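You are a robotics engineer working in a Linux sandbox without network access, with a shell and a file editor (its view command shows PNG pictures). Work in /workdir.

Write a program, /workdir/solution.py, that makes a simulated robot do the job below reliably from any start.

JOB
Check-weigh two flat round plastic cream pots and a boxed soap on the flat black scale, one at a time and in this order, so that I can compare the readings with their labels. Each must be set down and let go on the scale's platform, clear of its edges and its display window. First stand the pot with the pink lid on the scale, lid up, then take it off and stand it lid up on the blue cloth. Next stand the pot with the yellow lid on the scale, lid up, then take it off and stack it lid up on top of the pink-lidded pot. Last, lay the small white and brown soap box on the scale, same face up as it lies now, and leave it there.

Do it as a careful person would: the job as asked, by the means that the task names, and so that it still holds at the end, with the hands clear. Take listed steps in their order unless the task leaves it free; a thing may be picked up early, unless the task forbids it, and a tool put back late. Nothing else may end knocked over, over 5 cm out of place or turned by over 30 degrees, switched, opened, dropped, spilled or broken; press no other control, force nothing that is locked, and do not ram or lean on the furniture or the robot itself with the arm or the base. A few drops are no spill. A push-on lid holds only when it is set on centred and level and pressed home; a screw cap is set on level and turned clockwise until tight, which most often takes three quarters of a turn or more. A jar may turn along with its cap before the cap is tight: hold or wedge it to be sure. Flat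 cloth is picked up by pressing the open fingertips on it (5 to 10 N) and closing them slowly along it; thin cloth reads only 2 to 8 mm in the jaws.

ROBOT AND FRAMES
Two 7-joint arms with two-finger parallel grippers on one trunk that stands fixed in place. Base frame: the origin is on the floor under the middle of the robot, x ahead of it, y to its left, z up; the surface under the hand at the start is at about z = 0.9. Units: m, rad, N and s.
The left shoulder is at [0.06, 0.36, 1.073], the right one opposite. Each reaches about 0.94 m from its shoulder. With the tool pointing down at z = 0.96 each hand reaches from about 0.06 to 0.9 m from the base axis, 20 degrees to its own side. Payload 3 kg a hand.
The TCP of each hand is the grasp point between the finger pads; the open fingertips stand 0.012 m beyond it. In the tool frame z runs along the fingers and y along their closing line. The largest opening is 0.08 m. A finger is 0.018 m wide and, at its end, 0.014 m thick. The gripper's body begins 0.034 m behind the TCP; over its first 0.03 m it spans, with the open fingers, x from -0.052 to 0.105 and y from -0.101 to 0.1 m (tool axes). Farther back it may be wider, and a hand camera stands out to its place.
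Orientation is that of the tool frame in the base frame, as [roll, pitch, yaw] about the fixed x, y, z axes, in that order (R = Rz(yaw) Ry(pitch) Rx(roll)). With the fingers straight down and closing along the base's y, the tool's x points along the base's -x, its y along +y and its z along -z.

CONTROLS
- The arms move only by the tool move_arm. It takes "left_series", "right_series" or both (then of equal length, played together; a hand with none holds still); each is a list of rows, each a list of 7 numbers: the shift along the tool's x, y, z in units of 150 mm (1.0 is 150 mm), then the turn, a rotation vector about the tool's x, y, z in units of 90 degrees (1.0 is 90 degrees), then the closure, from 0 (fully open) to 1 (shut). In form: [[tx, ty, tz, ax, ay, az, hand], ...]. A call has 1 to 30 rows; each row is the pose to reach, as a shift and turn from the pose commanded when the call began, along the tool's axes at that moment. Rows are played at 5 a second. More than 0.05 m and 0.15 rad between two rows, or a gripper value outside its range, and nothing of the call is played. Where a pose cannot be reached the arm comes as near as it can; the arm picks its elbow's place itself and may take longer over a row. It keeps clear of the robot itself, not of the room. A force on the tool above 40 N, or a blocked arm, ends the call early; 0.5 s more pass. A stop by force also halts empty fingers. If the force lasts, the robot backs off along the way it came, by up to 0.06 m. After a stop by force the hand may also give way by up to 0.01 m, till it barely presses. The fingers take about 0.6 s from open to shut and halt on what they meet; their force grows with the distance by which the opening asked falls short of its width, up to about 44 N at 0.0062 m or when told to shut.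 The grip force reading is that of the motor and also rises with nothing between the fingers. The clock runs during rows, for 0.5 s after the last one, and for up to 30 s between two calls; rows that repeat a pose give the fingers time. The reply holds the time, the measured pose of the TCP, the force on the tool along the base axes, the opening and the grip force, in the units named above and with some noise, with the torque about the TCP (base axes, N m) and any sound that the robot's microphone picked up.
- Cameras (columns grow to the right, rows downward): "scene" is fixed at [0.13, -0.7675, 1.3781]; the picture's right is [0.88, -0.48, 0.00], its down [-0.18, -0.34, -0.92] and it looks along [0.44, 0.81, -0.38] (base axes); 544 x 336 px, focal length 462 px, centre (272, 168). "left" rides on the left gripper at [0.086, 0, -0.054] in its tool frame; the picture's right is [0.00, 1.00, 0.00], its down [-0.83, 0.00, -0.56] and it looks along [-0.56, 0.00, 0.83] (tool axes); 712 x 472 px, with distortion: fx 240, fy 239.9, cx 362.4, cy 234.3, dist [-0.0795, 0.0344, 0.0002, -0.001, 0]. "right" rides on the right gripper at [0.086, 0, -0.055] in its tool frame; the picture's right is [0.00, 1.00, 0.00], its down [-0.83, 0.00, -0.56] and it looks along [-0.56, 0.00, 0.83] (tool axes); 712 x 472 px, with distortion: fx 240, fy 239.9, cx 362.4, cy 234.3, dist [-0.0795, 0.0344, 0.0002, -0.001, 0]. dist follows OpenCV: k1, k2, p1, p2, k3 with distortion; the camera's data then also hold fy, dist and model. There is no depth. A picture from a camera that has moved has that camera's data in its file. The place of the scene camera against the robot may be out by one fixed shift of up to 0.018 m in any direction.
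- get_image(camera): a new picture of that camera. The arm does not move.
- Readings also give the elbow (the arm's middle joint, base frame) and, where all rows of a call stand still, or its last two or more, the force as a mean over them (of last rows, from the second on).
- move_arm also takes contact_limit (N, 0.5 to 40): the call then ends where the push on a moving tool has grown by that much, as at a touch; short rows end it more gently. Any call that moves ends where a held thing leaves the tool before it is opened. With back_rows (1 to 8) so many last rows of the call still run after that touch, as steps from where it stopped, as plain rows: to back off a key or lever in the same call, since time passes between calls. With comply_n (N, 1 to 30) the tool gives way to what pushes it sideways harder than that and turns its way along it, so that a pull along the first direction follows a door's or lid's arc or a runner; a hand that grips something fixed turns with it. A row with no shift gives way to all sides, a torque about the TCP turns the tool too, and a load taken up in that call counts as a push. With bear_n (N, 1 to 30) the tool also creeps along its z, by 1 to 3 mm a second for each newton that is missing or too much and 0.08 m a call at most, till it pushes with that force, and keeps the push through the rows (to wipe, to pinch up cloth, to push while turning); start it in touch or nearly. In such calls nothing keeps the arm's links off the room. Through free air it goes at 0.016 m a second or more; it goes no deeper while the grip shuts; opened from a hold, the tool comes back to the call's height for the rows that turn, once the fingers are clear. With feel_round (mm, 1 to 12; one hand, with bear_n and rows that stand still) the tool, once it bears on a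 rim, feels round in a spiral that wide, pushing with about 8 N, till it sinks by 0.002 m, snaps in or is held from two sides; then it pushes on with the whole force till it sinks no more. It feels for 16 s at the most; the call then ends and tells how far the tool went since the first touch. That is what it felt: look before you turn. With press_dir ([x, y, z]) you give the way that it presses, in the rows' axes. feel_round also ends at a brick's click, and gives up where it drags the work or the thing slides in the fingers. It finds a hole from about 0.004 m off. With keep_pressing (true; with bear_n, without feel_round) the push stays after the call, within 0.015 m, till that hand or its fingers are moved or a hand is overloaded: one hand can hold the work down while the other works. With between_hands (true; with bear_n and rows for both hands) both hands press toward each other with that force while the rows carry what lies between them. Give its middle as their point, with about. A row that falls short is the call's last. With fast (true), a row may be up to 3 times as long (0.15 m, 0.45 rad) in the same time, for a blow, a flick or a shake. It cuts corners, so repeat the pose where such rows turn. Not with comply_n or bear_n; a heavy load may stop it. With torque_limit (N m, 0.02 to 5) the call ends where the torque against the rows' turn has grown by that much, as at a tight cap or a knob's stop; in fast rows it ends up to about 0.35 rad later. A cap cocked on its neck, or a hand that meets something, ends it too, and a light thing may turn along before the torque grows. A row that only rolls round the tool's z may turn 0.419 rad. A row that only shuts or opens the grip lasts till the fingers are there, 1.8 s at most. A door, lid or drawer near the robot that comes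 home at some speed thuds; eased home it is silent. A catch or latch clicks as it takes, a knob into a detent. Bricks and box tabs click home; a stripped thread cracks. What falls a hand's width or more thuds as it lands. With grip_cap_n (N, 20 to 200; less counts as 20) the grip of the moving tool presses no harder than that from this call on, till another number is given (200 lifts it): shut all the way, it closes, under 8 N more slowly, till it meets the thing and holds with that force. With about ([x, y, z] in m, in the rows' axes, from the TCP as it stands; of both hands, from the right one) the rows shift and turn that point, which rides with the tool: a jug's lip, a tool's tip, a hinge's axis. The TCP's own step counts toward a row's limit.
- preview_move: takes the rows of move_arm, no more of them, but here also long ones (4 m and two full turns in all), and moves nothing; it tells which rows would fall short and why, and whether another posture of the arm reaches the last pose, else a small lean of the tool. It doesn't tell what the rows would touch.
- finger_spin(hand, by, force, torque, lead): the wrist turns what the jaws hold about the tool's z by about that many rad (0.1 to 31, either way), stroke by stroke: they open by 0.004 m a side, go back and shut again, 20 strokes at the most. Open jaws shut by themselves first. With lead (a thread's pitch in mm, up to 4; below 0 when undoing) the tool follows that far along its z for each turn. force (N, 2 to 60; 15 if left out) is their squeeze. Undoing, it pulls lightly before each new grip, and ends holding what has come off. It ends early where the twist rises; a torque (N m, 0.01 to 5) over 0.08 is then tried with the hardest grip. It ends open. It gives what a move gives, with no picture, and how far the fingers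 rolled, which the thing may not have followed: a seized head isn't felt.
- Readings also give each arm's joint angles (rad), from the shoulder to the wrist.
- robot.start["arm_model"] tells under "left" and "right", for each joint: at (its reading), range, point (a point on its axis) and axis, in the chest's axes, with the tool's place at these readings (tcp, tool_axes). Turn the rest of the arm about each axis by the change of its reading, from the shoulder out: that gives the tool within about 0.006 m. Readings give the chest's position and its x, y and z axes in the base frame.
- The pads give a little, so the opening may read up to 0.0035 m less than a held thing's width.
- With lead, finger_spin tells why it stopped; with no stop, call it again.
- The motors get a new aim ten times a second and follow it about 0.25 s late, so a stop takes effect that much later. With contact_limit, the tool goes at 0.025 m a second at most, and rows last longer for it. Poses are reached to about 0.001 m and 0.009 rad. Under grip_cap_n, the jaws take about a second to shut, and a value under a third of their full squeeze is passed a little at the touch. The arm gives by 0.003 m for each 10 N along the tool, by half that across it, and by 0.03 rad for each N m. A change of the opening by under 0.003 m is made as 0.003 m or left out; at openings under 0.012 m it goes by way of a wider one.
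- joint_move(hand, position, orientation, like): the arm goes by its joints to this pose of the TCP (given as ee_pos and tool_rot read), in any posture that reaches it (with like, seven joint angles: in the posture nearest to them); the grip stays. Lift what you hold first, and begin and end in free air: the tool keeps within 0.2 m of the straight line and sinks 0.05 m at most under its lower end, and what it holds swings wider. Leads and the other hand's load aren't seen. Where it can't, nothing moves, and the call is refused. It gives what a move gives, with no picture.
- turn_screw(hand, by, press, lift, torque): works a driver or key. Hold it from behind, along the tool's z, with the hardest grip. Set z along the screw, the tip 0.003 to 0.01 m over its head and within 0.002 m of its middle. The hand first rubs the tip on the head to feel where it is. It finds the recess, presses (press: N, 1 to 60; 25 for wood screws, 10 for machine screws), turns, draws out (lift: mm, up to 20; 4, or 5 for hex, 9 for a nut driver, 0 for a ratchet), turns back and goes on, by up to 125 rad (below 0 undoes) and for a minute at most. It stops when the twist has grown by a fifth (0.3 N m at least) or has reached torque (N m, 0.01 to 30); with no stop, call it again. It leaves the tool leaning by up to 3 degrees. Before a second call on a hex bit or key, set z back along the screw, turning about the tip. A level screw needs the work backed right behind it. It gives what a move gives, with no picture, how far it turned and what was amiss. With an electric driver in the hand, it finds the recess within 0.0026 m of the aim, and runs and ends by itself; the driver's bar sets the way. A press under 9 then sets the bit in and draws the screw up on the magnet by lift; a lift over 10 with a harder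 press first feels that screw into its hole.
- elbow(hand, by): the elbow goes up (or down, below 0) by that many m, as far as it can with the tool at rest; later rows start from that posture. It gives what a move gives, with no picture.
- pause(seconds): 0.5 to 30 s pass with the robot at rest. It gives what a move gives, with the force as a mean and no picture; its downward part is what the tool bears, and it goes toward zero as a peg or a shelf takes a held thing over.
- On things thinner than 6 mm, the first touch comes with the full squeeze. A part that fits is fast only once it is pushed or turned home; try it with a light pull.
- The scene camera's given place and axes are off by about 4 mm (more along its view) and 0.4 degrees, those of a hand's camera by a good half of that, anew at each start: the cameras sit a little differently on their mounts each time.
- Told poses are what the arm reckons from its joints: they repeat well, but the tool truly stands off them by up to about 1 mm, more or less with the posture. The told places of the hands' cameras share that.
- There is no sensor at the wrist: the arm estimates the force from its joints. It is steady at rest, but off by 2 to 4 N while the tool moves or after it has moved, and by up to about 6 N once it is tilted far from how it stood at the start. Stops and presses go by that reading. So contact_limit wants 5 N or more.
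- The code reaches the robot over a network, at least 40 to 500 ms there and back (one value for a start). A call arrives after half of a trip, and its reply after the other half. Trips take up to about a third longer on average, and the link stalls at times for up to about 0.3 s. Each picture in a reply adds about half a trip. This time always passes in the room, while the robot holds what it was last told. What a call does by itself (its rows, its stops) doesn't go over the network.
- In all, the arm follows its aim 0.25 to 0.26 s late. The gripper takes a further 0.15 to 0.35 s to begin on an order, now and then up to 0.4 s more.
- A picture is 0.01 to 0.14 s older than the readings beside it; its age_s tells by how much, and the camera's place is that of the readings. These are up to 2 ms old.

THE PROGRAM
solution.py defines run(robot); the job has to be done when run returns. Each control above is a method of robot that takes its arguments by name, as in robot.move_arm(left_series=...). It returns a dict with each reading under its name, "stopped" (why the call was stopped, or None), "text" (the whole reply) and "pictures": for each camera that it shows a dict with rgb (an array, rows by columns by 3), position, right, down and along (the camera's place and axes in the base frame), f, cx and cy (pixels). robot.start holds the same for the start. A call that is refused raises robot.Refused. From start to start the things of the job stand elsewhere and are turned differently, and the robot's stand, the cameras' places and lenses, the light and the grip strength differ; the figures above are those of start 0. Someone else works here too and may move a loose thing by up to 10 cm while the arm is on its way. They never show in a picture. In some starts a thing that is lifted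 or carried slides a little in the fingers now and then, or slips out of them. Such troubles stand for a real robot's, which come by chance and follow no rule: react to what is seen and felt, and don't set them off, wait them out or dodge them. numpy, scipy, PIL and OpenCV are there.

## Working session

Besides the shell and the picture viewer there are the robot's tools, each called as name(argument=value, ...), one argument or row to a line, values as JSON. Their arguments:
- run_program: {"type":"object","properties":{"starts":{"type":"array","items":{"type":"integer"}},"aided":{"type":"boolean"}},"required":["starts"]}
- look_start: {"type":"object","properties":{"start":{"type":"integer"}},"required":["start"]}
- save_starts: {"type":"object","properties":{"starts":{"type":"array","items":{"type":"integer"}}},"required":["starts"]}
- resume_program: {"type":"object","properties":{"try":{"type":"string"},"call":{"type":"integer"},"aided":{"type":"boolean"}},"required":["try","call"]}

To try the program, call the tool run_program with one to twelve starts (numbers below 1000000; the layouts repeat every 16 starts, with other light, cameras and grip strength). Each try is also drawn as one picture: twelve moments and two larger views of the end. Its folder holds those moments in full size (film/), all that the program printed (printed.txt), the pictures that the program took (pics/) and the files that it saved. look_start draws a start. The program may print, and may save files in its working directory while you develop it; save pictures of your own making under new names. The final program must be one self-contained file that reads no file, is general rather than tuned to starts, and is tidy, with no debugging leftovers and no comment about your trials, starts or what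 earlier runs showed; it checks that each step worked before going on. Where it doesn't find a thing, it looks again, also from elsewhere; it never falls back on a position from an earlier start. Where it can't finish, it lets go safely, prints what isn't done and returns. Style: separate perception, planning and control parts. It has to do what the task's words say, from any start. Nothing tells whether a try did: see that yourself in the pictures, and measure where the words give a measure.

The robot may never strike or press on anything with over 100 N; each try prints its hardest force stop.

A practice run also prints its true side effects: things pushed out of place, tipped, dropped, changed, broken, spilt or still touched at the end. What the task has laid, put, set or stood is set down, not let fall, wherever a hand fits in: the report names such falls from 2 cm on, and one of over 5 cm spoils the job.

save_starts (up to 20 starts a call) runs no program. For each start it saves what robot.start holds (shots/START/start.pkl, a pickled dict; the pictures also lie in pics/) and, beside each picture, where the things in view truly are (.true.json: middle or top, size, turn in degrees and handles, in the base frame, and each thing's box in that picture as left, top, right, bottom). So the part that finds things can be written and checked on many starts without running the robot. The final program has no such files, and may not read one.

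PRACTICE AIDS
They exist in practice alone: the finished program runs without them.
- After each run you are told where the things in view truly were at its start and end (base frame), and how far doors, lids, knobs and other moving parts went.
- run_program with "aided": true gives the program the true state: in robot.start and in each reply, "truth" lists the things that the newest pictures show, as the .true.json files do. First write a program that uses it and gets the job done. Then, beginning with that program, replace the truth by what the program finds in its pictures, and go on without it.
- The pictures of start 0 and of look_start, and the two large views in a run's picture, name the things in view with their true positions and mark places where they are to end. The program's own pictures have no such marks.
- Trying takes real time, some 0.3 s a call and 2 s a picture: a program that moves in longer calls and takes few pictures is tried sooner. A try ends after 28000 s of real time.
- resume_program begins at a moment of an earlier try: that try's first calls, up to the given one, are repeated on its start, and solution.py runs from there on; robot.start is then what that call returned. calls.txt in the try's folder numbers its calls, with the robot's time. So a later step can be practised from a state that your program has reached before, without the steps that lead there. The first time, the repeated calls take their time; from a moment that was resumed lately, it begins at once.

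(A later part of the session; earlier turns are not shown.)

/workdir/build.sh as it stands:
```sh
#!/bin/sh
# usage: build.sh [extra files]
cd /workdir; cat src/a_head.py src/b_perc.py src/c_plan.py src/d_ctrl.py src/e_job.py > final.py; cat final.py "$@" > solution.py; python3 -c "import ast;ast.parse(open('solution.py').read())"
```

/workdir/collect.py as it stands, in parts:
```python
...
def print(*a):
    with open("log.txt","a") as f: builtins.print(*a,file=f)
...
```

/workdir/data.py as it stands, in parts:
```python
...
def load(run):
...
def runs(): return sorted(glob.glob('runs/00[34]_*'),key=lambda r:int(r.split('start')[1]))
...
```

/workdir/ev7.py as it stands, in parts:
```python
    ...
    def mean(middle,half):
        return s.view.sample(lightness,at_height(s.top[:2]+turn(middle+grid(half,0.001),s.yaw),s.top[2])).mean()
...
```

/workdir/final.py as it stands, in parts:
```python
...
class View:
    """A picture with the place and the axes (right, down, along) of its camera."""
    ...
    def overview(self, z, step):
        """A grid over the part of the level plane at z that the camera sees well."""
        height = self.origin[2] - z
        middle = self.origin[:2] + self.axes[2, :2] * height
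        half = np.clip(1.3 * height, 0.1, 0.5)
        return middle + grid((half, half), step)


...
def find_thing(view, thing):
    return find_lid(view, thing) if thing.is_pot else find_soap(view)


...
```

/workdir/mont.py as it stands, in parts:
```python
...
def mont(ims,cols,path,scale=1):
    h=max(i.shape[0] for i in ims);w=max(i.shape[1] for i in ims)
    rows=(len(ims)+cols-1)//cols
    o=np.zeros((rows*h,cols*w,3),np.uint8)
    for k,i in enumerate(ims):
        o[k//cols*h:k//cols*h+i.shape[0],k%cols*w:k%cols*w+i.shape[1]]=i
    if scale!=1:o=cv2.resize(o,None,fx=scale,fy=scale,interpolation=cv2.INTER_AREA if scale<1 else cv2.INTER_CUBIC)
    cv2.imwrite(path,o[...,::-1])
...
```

```bash
cd /workdir && cat src/e_job.py; cat src/t_move.py; cat src/z_log.py; ls runs
```

```text
# ======================================================================================
# The job: look, move, check, and try again where a step did not work
# ======================================================================================

ATTEMPTS = 5
READING_TIME = 3.0              # seconds for which each reading is left on show


@dataclass
class Load:
    """A thing in the fingers, and how it was taken."""
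    thing: Thing
    arm: Arm
    origin: Pose
    grip_height: float
    grip_yaw: float


class Job:
    def __init__(self, robot):
        self.arms = {side: Arm(robot, side) for side in ("left", "right")}
        self.layout = Layout()
        self.load = None

    def steps(self):
        return [
            ("find the scale, the cloth and the pots", self.prepare),
            ("weigh the pink-lidded pot", lambda: self.weigh(PINK)),
            ("stand the pink-lidded pot on the blue cloth", lambda: self.bring(PINK, CLOTH)),
            ("weigh the yellow-lidded pot", lambda: self.weigh(YELLOW)),
            ("stack the yellow-lidded pot on the pink-lidded one", lambda: self.bring(YELLOW, PINK_LID)),
            ("lay the soap box on the scale", lambda: self.weigh(SOAP)),
            ("check the stack once more", lambda: self.ensure(YELLOW, PINK_LID)),
        ]

    # ---- looking

    def search(self, side, find, name, near=None):
        """Look from one place after another, with the other arm out of the way, till `find` sees something."""
        arm = self.arms[side]
        self.arms["left" if side == "right" else "right"].rest()
        for spot in plan_search(side, arm.reach, near):
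            arm.travel(spot)
            found = find(arm.look())
            if found:
                return found
        raise Unfinished(f"the {name} is nowhere to be seen the right way up")

    def locate(self, thing):
        """Find a thing from above, first around the place where it was last seen."""
        last = self.layout.poses.get(thing)
        sighting = self.search(thing.hand, lambda view: find_thing(view, thing), thing.name, last and last.xy)
        self.layout.record(thing, sighting)
        return sighting

    def prepare(self):
        self.layout.scale = self.search("left", find_scale, "scale")
        self.layout.cloth = self.search("right", find_cloth, "blue cloth")
        self.locate(PINK)
        self.locate(YELLOW)
        self.true_up_camera(PINK)

    def true_up_camera(self, pot):
        """The open fingers barely clear a lid, so the camera's mount is measured on one from several sides."""
        arm = self.arms[pot.hand]
        for _ in range(3):
            sightings = [self.locate(pot)]
            for yaw in (0.8, -0.8, 0.0):
                arm.travel(plan_hover(self.layout, pot), yaw)
                sightings.append(find_lid(arm.look(), pot))
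            error = fit_mount(sightings, self.layout.poses[pot].foot + pot.height) if all(sightings) else None
            if error is not None:
                arm.camera_error = error
                return
        print("The hand camera could not be trued up; going on with its told place.")

    def look_closely(self, thing, yaw):
        """Look from just over the thing, and from a little aside if glare hides it; True if seen."""
        arm, hover = self.arms[thing.hand], plan_hover(self.layout, thing)
        for offset in ((0, 0, 0), (-0.025, 0, 0.07), (0, -0.025, 0.03)):
            arm.travel(arm.reach.nearest(hover + offset), yaw)
            sighting = find_thing(arm.look(), thing)
            if sighting:
                self.layout.record(thing, sighting)
                return True
        return False

    def is_in_place(self, thing, support):
        """Look from above at the thing and at what it should stand on."""
        sighting = self.locate(thing)
        if support == SCALE:
            self.layout.scale = find_scale(sighting.view) or self.layout.scale
        elif support == CLOTH:
            self.layout.cloth = find_cloth(sighting.view) or self.layout.cloth
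        self.layout.record(thing, sighting)
        return self.layout.is_placed(thing, support)

    # ---- handling

    def line_up(self, thing):
        """Hover over the thing till a close look shows it where it was expected; gives the grasp."""
        arm = self.arms[thing.hand]
        if thing not in self.layout.poses:
            self.locate(thing)
        for _ in range(ATTEMPTS):
            aim, aim_yaw = plan_grasp(self.layout, thing, arm.yaw)
            if not self.look_closely(thing, aim_yaw):
                self.locate(thing)
                continue
            grasp, yaw = plan_grasp(self.layout, thing, arm.yaw)
            if distance(grasp[:2], aim[:2]) < 0.012 and abs(yaw - aim_yaw) < 0.15:
                if not arm.settle(plan_hover(self.layout, thing), yaw):
                    raise Unfinished(f"the {thing.name} is out of reach")
                return grasp, yaw
        raise Unfinished(f"no steady close view of the {thing.name} was to be had")

    def take(self, thing):
        """Close the fingers on the thing; True if they hold it as planned."""
        arm = self.arms[thing.hand]
        grasp, yaw = self.line_up(thing)
        pose = self.layout.poses[thing]
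        if arm.lower(grasp):
            arm.rise(arm.tcp[2] + 0.002)
        if arm.tcp[2] - FINGERTIP < pose.foot + thing.height - LEAST_OVERLAP:
            arm.set_grip(1.0)
            if arm.holds(thing):
                self.load = Load(thing, arm, pose, arm.tcp[2] - pose.foot, yaw)
                return True
            arm.release()
        arm.rise(plan_hover(self.layout, thing)[2])
        return False

    def is_held(self):
        self.load.arm.wait(1.0)
        return self.load.arm.holds(self.load.thing)

    def carry(self, xy, level, yaw=0.0):
        """Lift the load and carry it to just over xy; False if it was lost or met something."""
        thing, arm = self.load.thing, self.load.arm
        way = plan_carry(self.layout, thing, arm.tcp[:2], xy, level) + (0, 0, self.load.grip_height)
        return (arm.rise(way[0, 2]) and arm.holds(thing)
                and arm.follow(way[1:], yaw, CARRY_STEP) and arm.holds(thing)
                and arm.settle(way[-1], yaw))

    def touch_down(self, xy, level):
        """Lower the load; True if it comes to rest. One that has slid in the fingers does so early."""
        touched = self.load.arm.lower(at_height(xy, level + FINGERTIP - 0.004), level + self.load.grip_height)
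        return touched and self.is_held()

    def let_go(self):
        """Open the fingers and draw them straight up off the load."""
        thing, arm = self.load.thing, self.load.arm
        self.layout.poses[thing] = Pose(arm.tcp[:2], arm.tcp[2] - self.load.grip_height, arm.yaw, None)
        arm.release()
        self.load = None
        arm.rise(plan_hover(self.layout, thing)[2])

    def abandon_carry(self):
        """Put the load back where it came from, or clear the hand if it has slipped out."""
        arm, origin = self.load.arm, self.load.origin
        if self.is_held():
            self.carry(origin.xy, origin.foot, self.load.grip_yaw)
        if arm.is_empty:
            arm.rise(arm.tcp[2] + 0.03)
        else:
            arm.lower(at_height(arm.tcp[:2], COUNTER_Z + FINGERTIP))
        self.let_go()

    def sight_base(self):
        """With the other pot in hand, look at the pink lid from beside it; True if seen well placed."""
        arm, expected = self.load.arm, self.layout.poses[PINK].xy
        for offset in ((0, 0.1), (-0.08, 0.12), (0.02, 0.18), (0, -0.1)):
            beside = arm.reach.nearest(at_height(expected + offset, TRAVEL_Z))
            if not self.carry(beside[:2], self.layout.level(PINK_LID)):
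                return False
            sighting = find_lid(arm.look(), PINK)
            if sighting:
                self.layout.record(PINK, sighting)
                return self.layout.is_placed(PINK, CLOTH)
        return False

    def line_up_on_base(self):
        """Carry the load over the pink lid; True if the lid shows there or a second look agrees on its place."""
        for attempt in range(3):
            expected = self.layout.poses[PINK].xy
            if not self.sight_base():
                return False
            xy, level = self.layout.poses[PINK].xy, self.layout.level(PINK_LID)
            if distance(xy, expected) < STACK_TOLERANCE:
                if not self.carry(xy, level):
                    return False
                if attempt > 0 or lid_shows_under_hand(self.load.arm.look(), PINK, at_height(xy, level)):
                    return True
        return False

    def deliver(self, support):
        """Carry the load to its spot on the support and lower it; True once it rests there."""
        if support == PINK_LID:
            return self.line_up_on_base() and self.touch_down(self.layout.poses[PINK].xy, self.layout.level(support))
        spot, level = plan_spot(self.layout, support, self.load.arm.reach), self.layout.level(support)
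        return self.carry(spot, level) and self.touch_down(spot, level)

    # ---- steps

    def bring(self, thing, support):
        """Set the thing down on the support, let go of it and see that it is well placed."""
        for _ in range(ATTEMPTS):
            if support == PINK_LID and self.layout.poses[thing].support in (SCALE, CLOTH, COUNTER):
                self.ensure(PINK, CLOTH)
            if not self.take(thing):
                print(f"No hold on the {thing.name}; looking again.")
            elif not self.deliver(support):
                print(f"The {thing.name} did not get to {support} in the fingers; looking again.")
                self.abandon_carry()
                self.locate(thing)
            else:
                self.let_go()
                if self.is_in_place(thing, support):
                    return
                print(f"The {thing.name} is not well placed on {support}; taking it again.")
        raise Unfinished(f"the {thing.name} could not be set on {support}")

    def ensure(self, thing, support):
        if not self.is_in_place(thing, support):
            print(f"The {thing.name} is no longer well placed on {support}; putting it back.")
            self.bring(thing, support)

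    def weigh(self, thing):
        self.bring(thing, SCALE)
        self.arms[thing.hand].wait(READING_TIME)

    def withdraw(self):
        """Set down whatever is still held and take both hands clear."""
        if self.load:
            self.abandon_carry()
        for arm in self.arms.values():
            arm.rest()


def run(robot):
    job = Job(robot)
    to_do = job.steps()
    try:
        while to_do:
            name, step = to_do[0]
            step()
            print(f"Done: {name}.")
            to_do.pop(0)
    except (Unfinished, robot.Refused) as trouble:
        print(f"Stopped: {trouble}. Not done: {'; '.join(name for name, _ in to_do)}.")
    finally:
        try:
            job.withdraw()
        except (Unfinished, robot.Refused) as trouble:
            print(f"The hands could not be taken clear: {trouble}.")

def _note(*a):
    print(*a)
    with open('log.txt','a') as o: print('##',*a,file=o)
_run2=run
def run(robot):
    rng=np.random.default_rng(int(robot.start['pictures']['left']['f']*1000))
    mode=MODES[int(round(robot.start['left_ee_pos'][0]*1e4))%len(MODES)] if len(MODES)>1 else MODES[0]
    def shift(lo=0.02,hi=0.1): return turn((rng.uniform(lo,hi),0),rng.uniform(0,6.3))
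    done=set()
    def once(k):
        if k in done: return False
        done.add(k); return True
    lu,sb,br,tu=Job.line_up,Job.sight_base,Job.bring,Job.true_up_camera
    cur=[None]
    def bring(self,thing,support):
        cur[0]=(thing.name,support)
        if 'a' in mode and support==CLOTH and once('cloth'):
            d=shift(0.08); c=self.layout.cloth; self.layout.cloth=Cloth(c.middle-np.abs(d)*(1,-1),(c.outline-np.abs(d)*(1,-1)).astype(np.float32)); _note('cloth belief',(np.abs(d)*(-1,1)).round(3))
        if 'a' in mode and thing is YELLOW and support==SCALE and once('scale'):
            d=shift(0.095); self.layout.scale.middle=self.layout.scale.middle+d; _note('scale belief',d.round(3))
        return br(self,thing,support)
    def line_up(self,thing):
        if thing not in self.layout.poses: self.locate(thing)
        if 'a' in mode and once(('a',cur[0])):
            d=shift(); self.layout.poses[thing].xy=self.layout.poses[thing].xy+d; _note('belief',thing.name,d.round(3))
        g,y=lu(self,thing)
        if 'b' in mode and once(('b',cur[0])):
            d=shift(0.01,0.08); arm=self.arms[thing.hand]; g=g+(*d,0); self.layout.poses[thing].xy=g[:2]
            arm.follow([arm.tcp+(*d,0)],y,0.02); _note('late',thing.name,d.round(3))
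        return g,y
    def sight_base(self):
        if 'a' in mode and once('c'):
            d=shift(0.05); self.layout.poses[PINK].xy=self.layout.poses[PINK].xy+d; _note('base belief',d.round(3))
        ok=sb(self)
        return ok
    Job.line_up,Job.sight_base,Job.bring=line_up,sight_base,bring
    _note('mode',mode)
    _run2(robot)
MODES=['a']


import pickle as _pk
class _Spy:
    def __init__(s,r): s._r=r; s.start=r.start; s.Refused=r.Refused; s.log=[]; s.last=r.start
    def __getattr__(s,n):
        f=getattr(s._r,n)
        def g(**kw):
            r=f(**kw)
            with open('log.txt','a') as o:
                if n=='get_image':
                    h=kw['camera']; o.write('look %s\n'%h)
                    s.log.append(dict(tag='',cam=h,pic={k:v for k,v in r['pictures'][h].items() if k!='rgb'},truth=r.get('truth',[]),tcp=s.last[h+'_ee_pos'],rot=s.last[h+'_tool_rot'],width=s.last[h+'_gripper_width'])); _pk.dump(s.log,open('log.pkl','wb'))
                else:
                    s.last=r
                    if n=='move_arm':
                        h='left' if 'left_series' in kw else 'right'
                        o.write('%s %s n=%d %s %s yaw=%.3f F=%s w=%s %s %s\n'%(r['clock'],h,len(kw[h+'_series']),'touch' if 'contact_limit' in kw else '',r[h+'_ee_pos'],wrap(r[h+'_tool_rot'][2]-np.pi,2*np.pi),r[h+'_ft_force'],r[h+'_gripper_width'],(r['stopped'] or '')[:110],[x for x in r['text'].split('\n') if 'sound' in x or 'hear' in x or 'short' in x] or ''))
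            return r
        return g
_rec=Layout.record
def _record(self,thing,s):
    p=_rec(self,thing,s)
    with open('log.txt','a') as o: o.write('   seen %s %s foot=%.4f (size %.4f) yaw=%.1f %s score=%.2f\n'%(thing.name,p.xy.round(4),p.foot,s.top[2]-thing.height,np.degrees(p.yaw),p.support,s.score))
    return p
Layout.record=_record
_run=run
def run(robot): _run(_Spy(robot))
002_start0
003_start1
003_start14
003_start3
004_start10
004_start11
004_start12
004_start2
004_start4
004_start5
004_start6
004_start7
004_start8
004_start9
005_start13
006_start0
006_start11
006_start3
007_start16
007_start17
007_start18
007_start19
007_start20
007_start21
007_start22
007_start23
007_start24
007_start25
007_start26
007_start27
008_start23
009_start2
010_start2
010_start9
011_start2
011_start9
012_start3
012_start7
013_start3
013_start7
014_start1
014_start11
014_start6
014_start8
```

```bash
cd /workdir && cat runs/014_start1/printed.txt; grep -n -A45 'base belief' runs/014_start1/log.txt | cut -c1-220
```

```text
mode a
Done: find the scale, the cloth and the pots.
belief pink-lidded pot [ 0.093 -0.013]
Done: weigh the pink-lidded pot.
cloth belief [-0.08   0.005]
belief pink-lidded pot [-0.027  0.064]
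The pink-lidded pot is not well placed on the blue cloth; taking it again.
Done: stand the pink-lidded pot on the blue cloth.
scale belief [-0.03   0.094]
belief yellow-lidded pot [ 0.057 -0.012]
Done: weigh the yellow-lidded pot.
belief yellow-lidded pot [0.062 0.038]
base belief [-0.063 -0.034]
The yellow-lidded pot did not get to the pink-lidded pot in the fingers; looking again.
Done: stack the yellow-lidded pot on the pink-lidded one.
belief soap box [0.017 0.022]
Done: lay the soap box on the scale.
Done: check the stack once more.
123:## base belief [-0.063 -0.034]
124-204.9 right n=2  [0.4471, 0.2011, 0.9739] yaw=-0.003 F=[0.1, 0.0, -4.1] w=0.063  
125-208.1 right n=13  [0.5617, -0.0901, 0.9734] yaw=-0.001 F=[0.7, -0.6, -2.4] w=0.063  
126-211.3 right n=13  [0.6711, -0.373, 1.0069] yaw=-0.000 F=[0.1, -0.6, -2.3] w=0.063  
127-look right
128-213.9 right n=4  [0.5915, -0.3541, 1.0059] yaw=0.002 F=[0.9, -1.6, -3.5] w=0.063  
129-look right
130-216.9 right n=6  [0.6907, -0.2929, 1.0071] yaw=0.002 F=[0.6, -1.6, -2.3] w=0.063  
131-look right
132-221.4 right n=13  [0.6714, -0.574, 1.0058] yaw=0.000 F=[-0.2, -0.5, -2.6] w=0.063  
133-look right
134-225.0 right n=1  [0.6714, -0.5739, 1.0062] yaw=0.000 F=[-0.9, -0.8, -2.1] w=0.063  
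135-229.0 right n=17  [0.5587, -0.1781, 0.9733] yaw=-0.001 F=[-0.7, -2.3, -2.7] w=0.063  
136-232.8 right n=16  [0.4468, 0.2021, 0.9744] yaw=-0.002 F=[-0.1, -1.4, -3.3] w=0.063  
137-236.2 right n=16 touch [0.4476, 0.2021, 0.9518] yaw=-0.002 F=[2.1, -1.9, -1.4] w=0.063 stopped in row 14 (right hand): the force on the tool changed by as much as was asked; the commanded pose now  
138-237.6 right n=20 touch [0.4478, 0.2022, 0.9518] yaw=-0.003 F=[0.5, -1.0, -1.6] w=0.063 stopped in row 4 (right hand): the force on the tool changed by as much as was asked; the commanded pose now l 
139-239.0 right n=2  [0.4478, 0.2022, 0.9518] yaw=-0.003 F=[0.3, -1.2, -1.3] w=0.08  
140-241.0 right n=7  [0.4483, 0.2017, 1.0319] yaw=-0.003 F=[0.2, -1.1, -2.2] w=0.08  
141-242.6 right n=5  [0.3973, 0.202, 1.1996] yaw=-0.003 F=[0.6, -1.2, -2.2] w=0.08  
142-look right
143-   seen yellow-lidded pot [0.4481 0.2026] foot=0.9240 (size 0.9211) yaw=0.0 the scale score=1.01
144-248.1 right n=18  [0.6238, -0.4721, 1.2022] yaw=0.004 F=[0.9, -1.4, -1.8] w=0.08  
145-look right
146-   seen pink-lidded pot [ 0.7341 -0.4397] foot=0.9035 (size 0.9065) yaw=0.0 the blue cloth score=1.12
147-   seen pink-lidded pot [ 0.7341 -0.4397] foot=0.9035 (size 0.9065) yaw=0.0 the blue cloth score=1.12
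148-253.8 right n=19  [0.4461, 0.2026, 1.0333] yaw=0.004 F=[0.4, -1.6, -1.2] w=0.08  
149-look right
150-   seen yellow-lidded pot [0.4477 0.2026] foot=0.9240 (size 0.9216) yaw=0.0 the scale score=1.16
151-259.8 right n=21 touch [0.4473, 0.2027, 0.9912] yaw=0.004 F=[0.8, -2.3, -0.8] w=0.08  
152-264.4 right n=20 touch [0.4474, 0.2022, 0.9521] yaw=0.002 F=[0.6, -1.8, 0.1] w=0.08  
153-266.2 right n=2  [0.4473, 0.2022, 0.9521] yaw=0.002 F=[0.6, -1.4, 0.1] w=0.063  
154-267.2 right n=2  [0.4477, 0.2024, 0.9741] yaw=0.002 F=[0.0, -1.0, -3.3] w=0.063  
155-270.4 right n=13  [0.5984, -0.0842, 0.9737] yaw=-0.004 F=[0.6, -1.4, -3.9] w=0.063  
156-273.4 right n=12  [0.7339, -0.3393, 1.0063] yaw=-0.002 F=[0.3, -1.3, -2.2] w=0.063  
157-look right
158-   seen pink-lidded pot [ 0.7345 -0.4378] foot=0.9035 (size 0.9028) yaw=0.0 the blue cloth score=1.10
159-275.4 right n=1  [0.7346, -0.3393, 1.0066] yaw=-0.002 F=[-0.7, -0.7, -2.6] w=0.063  
160-276.8 right n=4  [0.7348, -0.4373, 1.0067] yaw=0.000 F=[1.7, -2.4, -3.0] w=0.063  
161-look right
162-281.5 right n=22 touch [0.735, -0.4376, 0.9847] yaw=0.000 F=[0.9, -0.7, -1.3] w=0.063 stopped in row 14 (right hand): the force on the tool changed by as much as was asked; the commanded pose now  
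163-284.5 right n=2  [0.735, -0.4376, 0.9839] yaw=0.009 F=[0.3, -1.6, 0.0] w=0.08  
164-286.5 right n=7  [0.7347, -0.4374, 1.0655] yaw=0.009 F=[0.9, -2.1, -2.4] w=0.08  
165-287.9 right n=4  [0.6855, -0.4368, 1.1993] yaw=0.001 F=[1.1, -2.5, -1.7] w=0.08  
166-look right
167-   seen yellow-lidded pot [ 0.7362 -0.4374] foot=0.9565 (size 0.9485) yaw=0.0 the pink-lidded pot score=1.13
168-   seen yellow-lidded pot [ 0.7362 -0.4374] foot=0.9565 (size 0.9485) yaw=0.0 the pink-lidded pot score=1.13
```

```bash
cd /workdir && ls runs/014_start1/pics | grep png | tr '\n' ' '; grep -n 'look' runs/014_start1/log.txt | awk -F: '{print NR": line "$1" "$2}' | sed -n 20,36p; cat mont.py
```

```text
000_left.png 000_right.png 000_scene.png 004_left.png 009_right.png 012_right.png 016_right.png 019_right.png 023_right.png 027_right.png 030_right.png 034_right.png 037_right.png 041_right.png 060_right.png 065_right.png 069_right.png 090_right.png 093_right.png 110_right.png 113_right.png 117_right.png 134_right.png 139_right.png 142_right.png 146_right.png 155_right.png 159_right.png 162_right.png 165_right.png 178_right.png 181_right.png 184_right.png 194_right.png 198_right.png 206_right.png 210_left.png 213_left.png 216_left.png 231_left.png 237_right.png 20: line 106 look right
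21: line 110 look right
22: line 115 look right
23: line 118 look right
24: line 127 look right
25: line 129 look right
26: line 131 look right
27: line 133 look right
28: line 142 look right
29: line 145 look right
30: line 149 look right
31: line 157 look right
32: line 161 look right
33: line 166 look right
34: line 171 look left
35: line 175 look left
36: line 178 look left
import sys,cv2,numpy as np,pickle
def mont(ims,cols,path,scale=1):
    h=max(i.shape[0] for i in ims);w=max(i.shape[1] for i in ims)
    rows=(len(ims)+cols-1)//cols
    o=np.zeros((rows*h,cols*w,3),np.uint8)
    for k,i in enumerate(ims):
        o[k//cols*h:k//cols*h+i.shape[0],k%cols*w:k%cols*w+i.shape[1]]=i
    if scale!=1:o=cv2.resize(o,None,fx=scale,fy=scale,interpolation=cv2.INTER_AREA if scale<1 else cv2.INTER_CUBIC)
    cv2.imwrite(path,o[...,::-1])
if __name__=='__main__':
  for c in ['scene','left','right']:
    ims=[pickle.load(open(f'shots/{i}/start.pkl','rb'))['pictures'][c]['rgb'] for i in range(16)]
    mont(ims[:8],3,f'/tmp/{c}_a.png'); mont(ims[8:],3,f'/tmp/{c}_b.png')
```

```bash
cd /workdir && python3 -c "
from mont import mont
from PIL import Image
import numpy as np
mont([np.array(Image.open(f'runs/014_start1/pics/{n}_right.png').convert('RGB')) for n in (155,159,162,165)],2,'/tmp/m.png')"
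```

```text
(no output)
```

View /tmp/m.png

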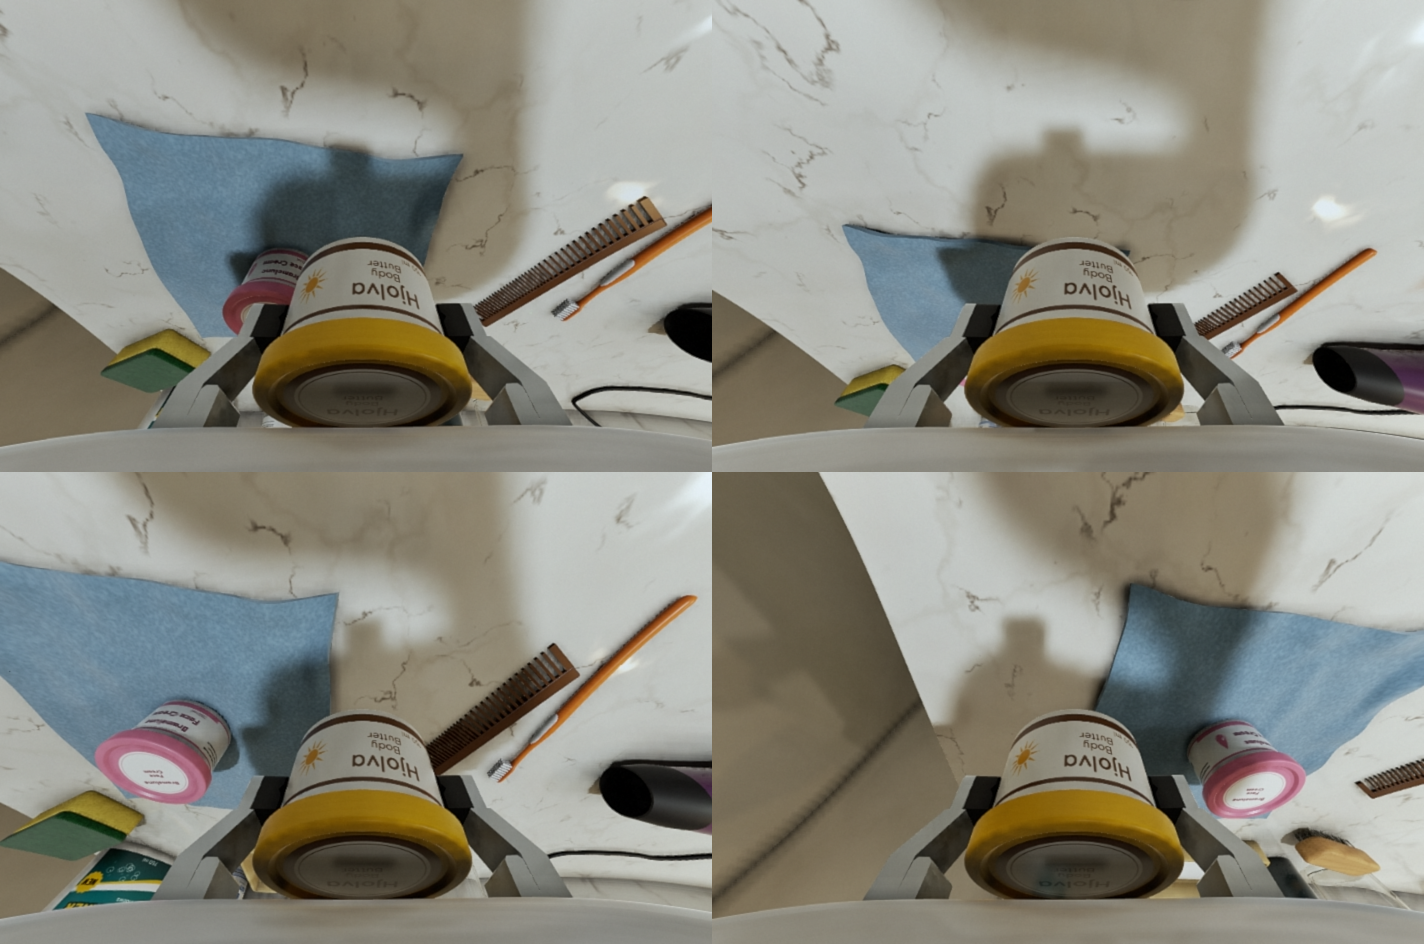

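```bash
cd /workdir && cat data.py && cat ev10.py && nproc
```

```text
import pickle,glob,cv2,numpy as np,os
def load(run):
    log=pickle.load(open(run+'/log.pkl','rb'))
    fs=[f for f in sorted(glob.glob(run+'/pics/*.png')) if '/000_' not in f]
    assert len(fs)==len(log),(run,len(fs),len(log))
    for e,f in zip(log,fs):
        e['file']=f; e['run']=run
        e['T']={}
        for t in e['truth']:
            if t['name']=='lid': continue
            e['T'][t['name']]=t
    return log
def pic(e):
    p=dict(e['pic']); p['rgb']=cv2.imread(e['file'])[...,::-1].copy(); return p
def runs(): return sorted(glob.glob('runs/00[34]_*'),key=lambda r:int(r.split('start')[1]))
from scipy.spatial.transform import Rotation as _R
_pic=pic
_m={}
def pic(e):
    p=_pic(e); key=(e['run'],e['cam'])
    if key not in _m:
        f=[x for x in load(e['run']) if x['cam']==e['cam']][0]; R=_R.from_euler('xyz',f['rot']).inv()
        _m[key]={k:R.apply(np.array(f['pic'][k])-(f['tcp'] if k=='position' else 0)) for k in('position','right','down','along')}
    R=_R.from_euler('xyz',e['rot'])
    for k,v in _m[key].items(): p[k]=R.apply(v)+(e['tcp'] if k=='position' else 0)
    return p
def view(e):
    import final
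    p=pic(e) if 'file' in e else e
    return final.View(p,np.array(p['position'],float),np.array([p[k] for k in('right','down','along')],float))
import sys,glob,pickle,numpy as np,data,cv2,time
from multiprocessing import Pool
import final
from final import *
cv2.setNumThreads(1)
def margins(sighting, lightness):
    def light(middle, half): return sighting.sample(lightness, middle + grid(half, 0.001)).mean()
    band = np.max([light((u, -0.02), (0.008, 0.004)) for u in (-0.03, 0.03)])
    bowl = light((0, -0.016), (0.007, 0.003)); title = light((0, 0.011), (0.036, 0.002))
    white = np.min([light((0, v), (0.036, 0.001)) for v in (0.003, 0.0185)])
    return np.array([bowl - band, white - band, white - title])
def one(e):
    v=data.view(e); L=v.channel((0,0,1)); seen=[]
    def spy(s,l): seen.append((s,margins(s,L))); return True
    final.is_soap=spy
    find_soap(v)
    return dict(file=e['file'],tcp=e['tcp'],rot=e['rot'],T=e['T'].get('soap box'),c=[dict(top=s.top,yaw=s.yaw,score=s.score,lean=s.lean,origin=s.view.origin,m=m) for s,m in seen])
if __name__=='__main__':
    es=[]
    for r in sorted(glob.glob('runs/011*'))+data.runs():
        prev=None
        for e in data.load(r):
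            if e['cam']=='left' and e['width']>0.075 and (prev is None or np.linalg.norm(np.subtract(prev,e['tcp']))>0.01): es.append(e)
            prev=e['tcp']
    final.LEAN_COST=0.08
    with Pool(2) as p: res=p.map(one,es)
    pickle.dump(res,open('ev10.pkl','wb'))
2
```

```bash
cd /workdir && cp final.py /tmp/final_old.py && sed -i 's/half = np.clip(1.3 \* height, 0.1, 0.5)/half = np.clip(1.3 * height, 0.25, 0.5)/' src/b_perc.py && ./build.sh && cat > ev11.py <<'EOF'
import sys,glob,pickle,numpy as np,data,cv2,time,importlib.util
from multiprocessing import Pool
import final
sys.path.insert(0,'/tmp'); import final_old
cv2.setNumThreads(1)
def one(e):
    p=data.pic(e); out=[]
    for m in (final_old,final):
        v=m.View(p,np.array(p['position'],float),np.array([p[k] for k in('right','down','along')],float))
        r={}
        for th in ([m.SOAP] if e['cam']=='left' else [m.PINK,m.YELLOW]):
            t=time.process_time(); s=m.find_thing(v,th)
            r[th.name]=(None if s is None else (s.top,s.score),time.process_time()-t)
        out.append(r)
    return e['file'],e['tcp'],e['T'],out
if __name__=='__main__':
    es=[]
    for r in sorted(glob.glob('runs/014*'))+data.runs():
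        prev=None
        for e in data.load(r):
            if e['tcp'][2]<1.11 and (prev is None or np.linalg.norm(np.subtract(prev,e['tcp']))>0.01): es.append(e)
            prev=e['tcp']
    print(len(es))
    with Pool(2) as p: res=p.map(one,es)
    pickle.dump(res,open('ev11.pkl','wb'))
    for f,tcp,T,(a,b) in res:
        for k in a:
            x,y=a[k][0],b[k][0]
            if (x is None)!=(y is None) or (x and np.linalg.norm(x[0][:2]-y[0][:2])>0.001):
                print(f,k,np.round(tcp,3),x and (x[0].round(4),round(x[1],2)),y and (y[0].round(4),round(y[1],2)))
    print('time',np.mean([v[1] for r in res for v in r[3][0].values()]),np.mean([v[1] for r in res for v in r[3][1].values()]))
EOF
time python3 ev11.py
```

```text
353
runs/014_start1/pics/034_right.png yellow-lidded pot [ 0.534 -0.212  1.008] None (array([ 0.4822, -0.3384,  0.9516]), np.float64(0.78))
runs/014_start1/pics/041_right.png yellow-lidded pot [ 0.442 -0.2    1.008] None (array([ 0.4836, -0.3398,  0.9504]), np.float64(1.05))
runs/014_start1/pics/113_right.png pink-lidded pot [ 0.538 -0.351  1.008] None (array([ 0.7233, -0.4338,  0.9599]), np.float64(1.02))
runs/014_start1/pics/117_right.png pink-lidded pot [ 0.482 -0.341  1.008] None (array([ 0.7166, -0.4323,  0.961 ]), np.float64(0.97))
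runs/014_start1/pics/162_right.png pink-lidded pot [ 0.691 -0.293  1.007] None (array([ 0.7335, -0.435 ,  0.9579]), np.float64(1.11))
runs/014_start1/pics/165_right.png pink-lidded pot [ 0.671 -0.574  1.006] None (array([ 0.7331, -0.4401,  0.9561]), np.float64(1.12))
runs/014_start11/pics/034_right.png yellow-lidded pot [ 0.635 -0.113  1.008] None (array([ 0.5804, -0.2396,  0.9554]), np.float64(0.71))
runs/014_start11/pics/041_right.png yellow-lidded pot [ 0.54  -0.1    1.008] None (array([ 0.5815, -0.2405,  0.9544]), np.float64(1.04))
runs/014_start11/pics/107_right.png pink-lidded pot [ 0.638 -0.251  1.008] None (array([ 0.8019, -0.336 ,  0.9632]), np.float64(1.04))
runs/014_start11/pics/111_right.png pink-lidded pot [ 0.581 -0.24   1.008] None (array([ 0.7932, -0.3335,  0.965 ]), np.float64(0.93))
runs/014_start11/pics/156_right.png pink-lidded pot [ 0.77  -0.194  1.007] None (array([ 0.8101, -0.3364,  0.9613]), np.float64(1.11))
runs/014_start11/pics/159_right.png pink-lidded pot [ 0.75  -0.474  1.007] None (array([ 0.8085, -0.3431,  0.9619]), np.float64(0.98))
runs/014_start6/pics/034_right.png yellow-lidded pot [ 0.581 -0.214  1.008] None (array([ 0.5267, -0.3397,  0.9558]), np.float64(0.73))
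runs/014_start6/pics/041_right.png yellow-lidded pot [ 0.49  -0.199  1.008] None (array([ 0.5278, -0.3414,  0.9544]), np.float64(1.05))
runs/014_start6/pics/114_right.png pink-lidded pot [ 0.583 -0.351  1.008] None (array([ 0.773 , -0.4364,  0.9615]), np.float64(1.08))
runs/014_start6/pics/118_right.png pink-lidded pot [ 0.53  -0.339  1.008] None (array([ 0.768 , -0.4352,  0.9625]), np.float64(0.98))
runs/014_start6/pics/163_right.png pink-lidded pot [ 0.741 -0.292  1.007] None (array([ 0.7793, -0.4372,  0.9602]), np.float64(1.12))
runs/014_start6/pics/167_right.png pink-lidded pot [ 0.721 -0.573  1.006] None (array([ 0.7802, -0.44  ,  0.9603]), np.float64(1.09))
runs/014_start8/pics/034_right.png yellow-lidded pot [ 0.585 -0.164  1.008] None (array([ 0.5309, -0.2907,  0.9519]), np.float64(0.75))
runs/014_start8/pics/041_right.png yellow-lidded pot [ 0.491 -0.149  1.008] None (array([ 0.5317, -0.292 ,  0.9516]), np.float64(1.03))
runs/014_start8/pics/110_right.png pink-lidded pot [ 0.589 -0.304  1.008] None (array([ 0.7721, -0.3882,  0.962 ]), np.float64(1.01))
runs/014_start8/pics/114_right.png pink-lidded pot [ 0.531 -0.29   1.009] None (array([ 0.7643, -0.3861,  0.9633]), np.float64(0.96))
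runs/014_start8/pics/158_right.png pink-lidded pot [ 0.742 -0.244  1.007] None (array([ 0.7826, -0.3879,  0.959 ]), np.float64(1.11))
runs/014_start8/pics/163_right.png pink-lidded pot [ 0.723 -0.524  1.006] None (array([ 0.784 , -0.3937,  0.9586]), np.float64(1.04))
runs/003_start1/pics/016_right.png yellow-lidded pot [ 0.44  -0.2    0.971] None (array([ 0.4816, -0.3371,  0.9517]), np.float64(0.91))
runs/003_start1/pics/050_right.png pink-lidded pot [ 0.48  -0.34   1.009] None (array([ 0.6989, -0.4225,  0.9608]), np.float64(0.99))
runs/004_start2/pics/016_right.png yellow-lidded pot [ 0.49 -0.2   0.97] None (array([ 0.5312, -0.3403,  0.9501]), np.float64(0.88))
runs/004_start2/pics/051_right.png pink-lidded pot [ 0.532 -0.34   1.011] None (array([ 0.7572, -0.4287,  0.9564]), np.float64(0.86))
runs/003_start3/pics/016_right.png yellow-lidded pot [ 0.49 -0.15  0.97] None (array([ 0.5267, -0.2882,  0.9508]), np.float64(0.92))
runs/003_start3/pics/051_right.png pink-lidded pot [ 0.53  -0.29   1.011] None (array([ 0.7474, -0.3747,  0.9595]), np.float64(0.98))
runs/004_start4/pics/016_right.png yellow-lidded pot [ 0.49 -0.15  0.97] None (array([ 0.5269, -0.2927,  0.9536]), np.float64(0.9))
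runs/004_start4/pics/050_right.png pink-lidded pot [ 0.53 -0.29  1.01] None (array([ 0.7475, -0.3794,  0.9612]), np.float64(0.98))
runs/004_start5/pics/016_right.png yellow-lidded pot [ 0.44  -0.2    0.969] None (array([ 0.4869, -0.3402,  0.9479]), np.float64(0.96))
runs/004_start5/pics/050_right.png pink-lidded pot [ 0.48  -0.341  1.01 ] None (array([ 0.7078, -0.4255,  0.9571]), np.float64(0.98))
runs/004_start6/pics/016_right.png yellow-lidded pot [ 0.489 -0.2    0.971] None (array([ 0.5265, -0.3387,  0.9568]), np.float64(0.91))
runs/004_start6/pics/051_right.png pink-lidded pot [ 0.529 -0.341  1.009] None (array([ 0.7505, -0.4268,  0.9618]), np.float64(1.02))
runs/004_start7/pics/016_right.png yellow-lidded pot [ 0.491 -0.2    0.971] None (array([ 0.5299, -0.341 ,  0.9514]), np.float64(0.88))
runs/004_start7/pics/050_right.png pink-lidded pot [ 0.532 -0.339  1.01 ] None (array([ 0.7461, -0.4255,  0.9612]), np.float64(0.93))
runs/004_start8/pics/016_right.png yellow-lidded pot [ 0.49 -0.15  0.97] None (array([ 0.5301, -0.2907,  0.9528]), np.float64(0.94))
runs/004_start8/pics/050_right.png pink-lidded pot [ 0.53  -0.289  1.01 ] None (array([ 0.7484, -0.3773,  0.9623]), np.float64(0.94))
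runs/004_start9/pics/016_right.png yellow-lidded pot [ 0.489 -0.1    0.97 ] None (array([ 0.5276, -0.2397,  0.9557]), np.float64(0.89))
runs/004_start9/pics/050_right.png pink-lidded pot [ 0.53  -0.239  1.009] None (array([ 0.7477, -0.3264,  0.9648]), np.float64(0.91))
runs/004_start10/pics/016_right.png yellow-lidded pot [ 0.44 -0.15  0.97] None (array([ 0.4786, -0.2916,  0.9503]), np.float64(0.82))
runs/004_start10/pics/050_right.png pink-lidded pot [ 0.48 -0.29  1.01] None (array([ 0.695 , -0.3751,  0.9607]), np.float64(0.95))
runs/004_start11/pics/016_right.png yellow-lidded pot [ 0.54  -0.1    0.971] None (array([ 0.5808, -0.2386,  0.9555]), np.float64(0.91))
runs/004_start11/pics/050_right.png pink-lidded pot [ 0.58  -0.239  1.01 ] None (array([ 0.7985, -0.3242,  0.9644]), np.float64(0.88))
runs/004_start12/pics/017_right.png yellow-lidded pot [ 0.44 -0.15  0.97] None (array([ 0.4774, -0.2871,  0.9525]), np.float64(0.89))
runs/004_start12/pics/051_right.png pink-lidded pot [ 0.48  -0.291  1.009] None (array([ 0.7006, -0.373 ,  0.9623]), np.float64(0.93))
runs/003_start14/pics/016_right.png yellow-lidded pot [ 0.539 -0.2    0.971] None (array([ 0.579 , -0.3404,  0.9489]), np.float64(0.89))
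runs/003_start14/pics/050_right.png pink-lidded pot [ 0.582 -0.339  1.01 ] None (array([ 0.8029, -0.4252,  0.9564]), np.float64(1.05))
time 0.06014582940866874 0.077701669868421
real	0m47.717s
user	1m30.149s
sys	0m3.481s
```

```bash
cd /workdir && sed -i "s/rng=np.random.default_rng(int(robot.start\['pictures'\]\['left'\]\['f'\]\*1000))/rng=np.random.default_rng(int(np.asarray(robot.start['pictures']['left']['rgb'],np.int64).sum()))/; s/^MODES=\['a'\]/MODES=['b']/" src/t_move.py && grep -n 'rng=\|^MODES' src/t_move.py && ./build.sh src/z_log.py src/t_move.py
```

```text
7:    rng=np.random.default_rng(int(np.asarray(robot.start['pictures']['left']['rgb'],np.int64).sum()))
40:MODES=['b']
```

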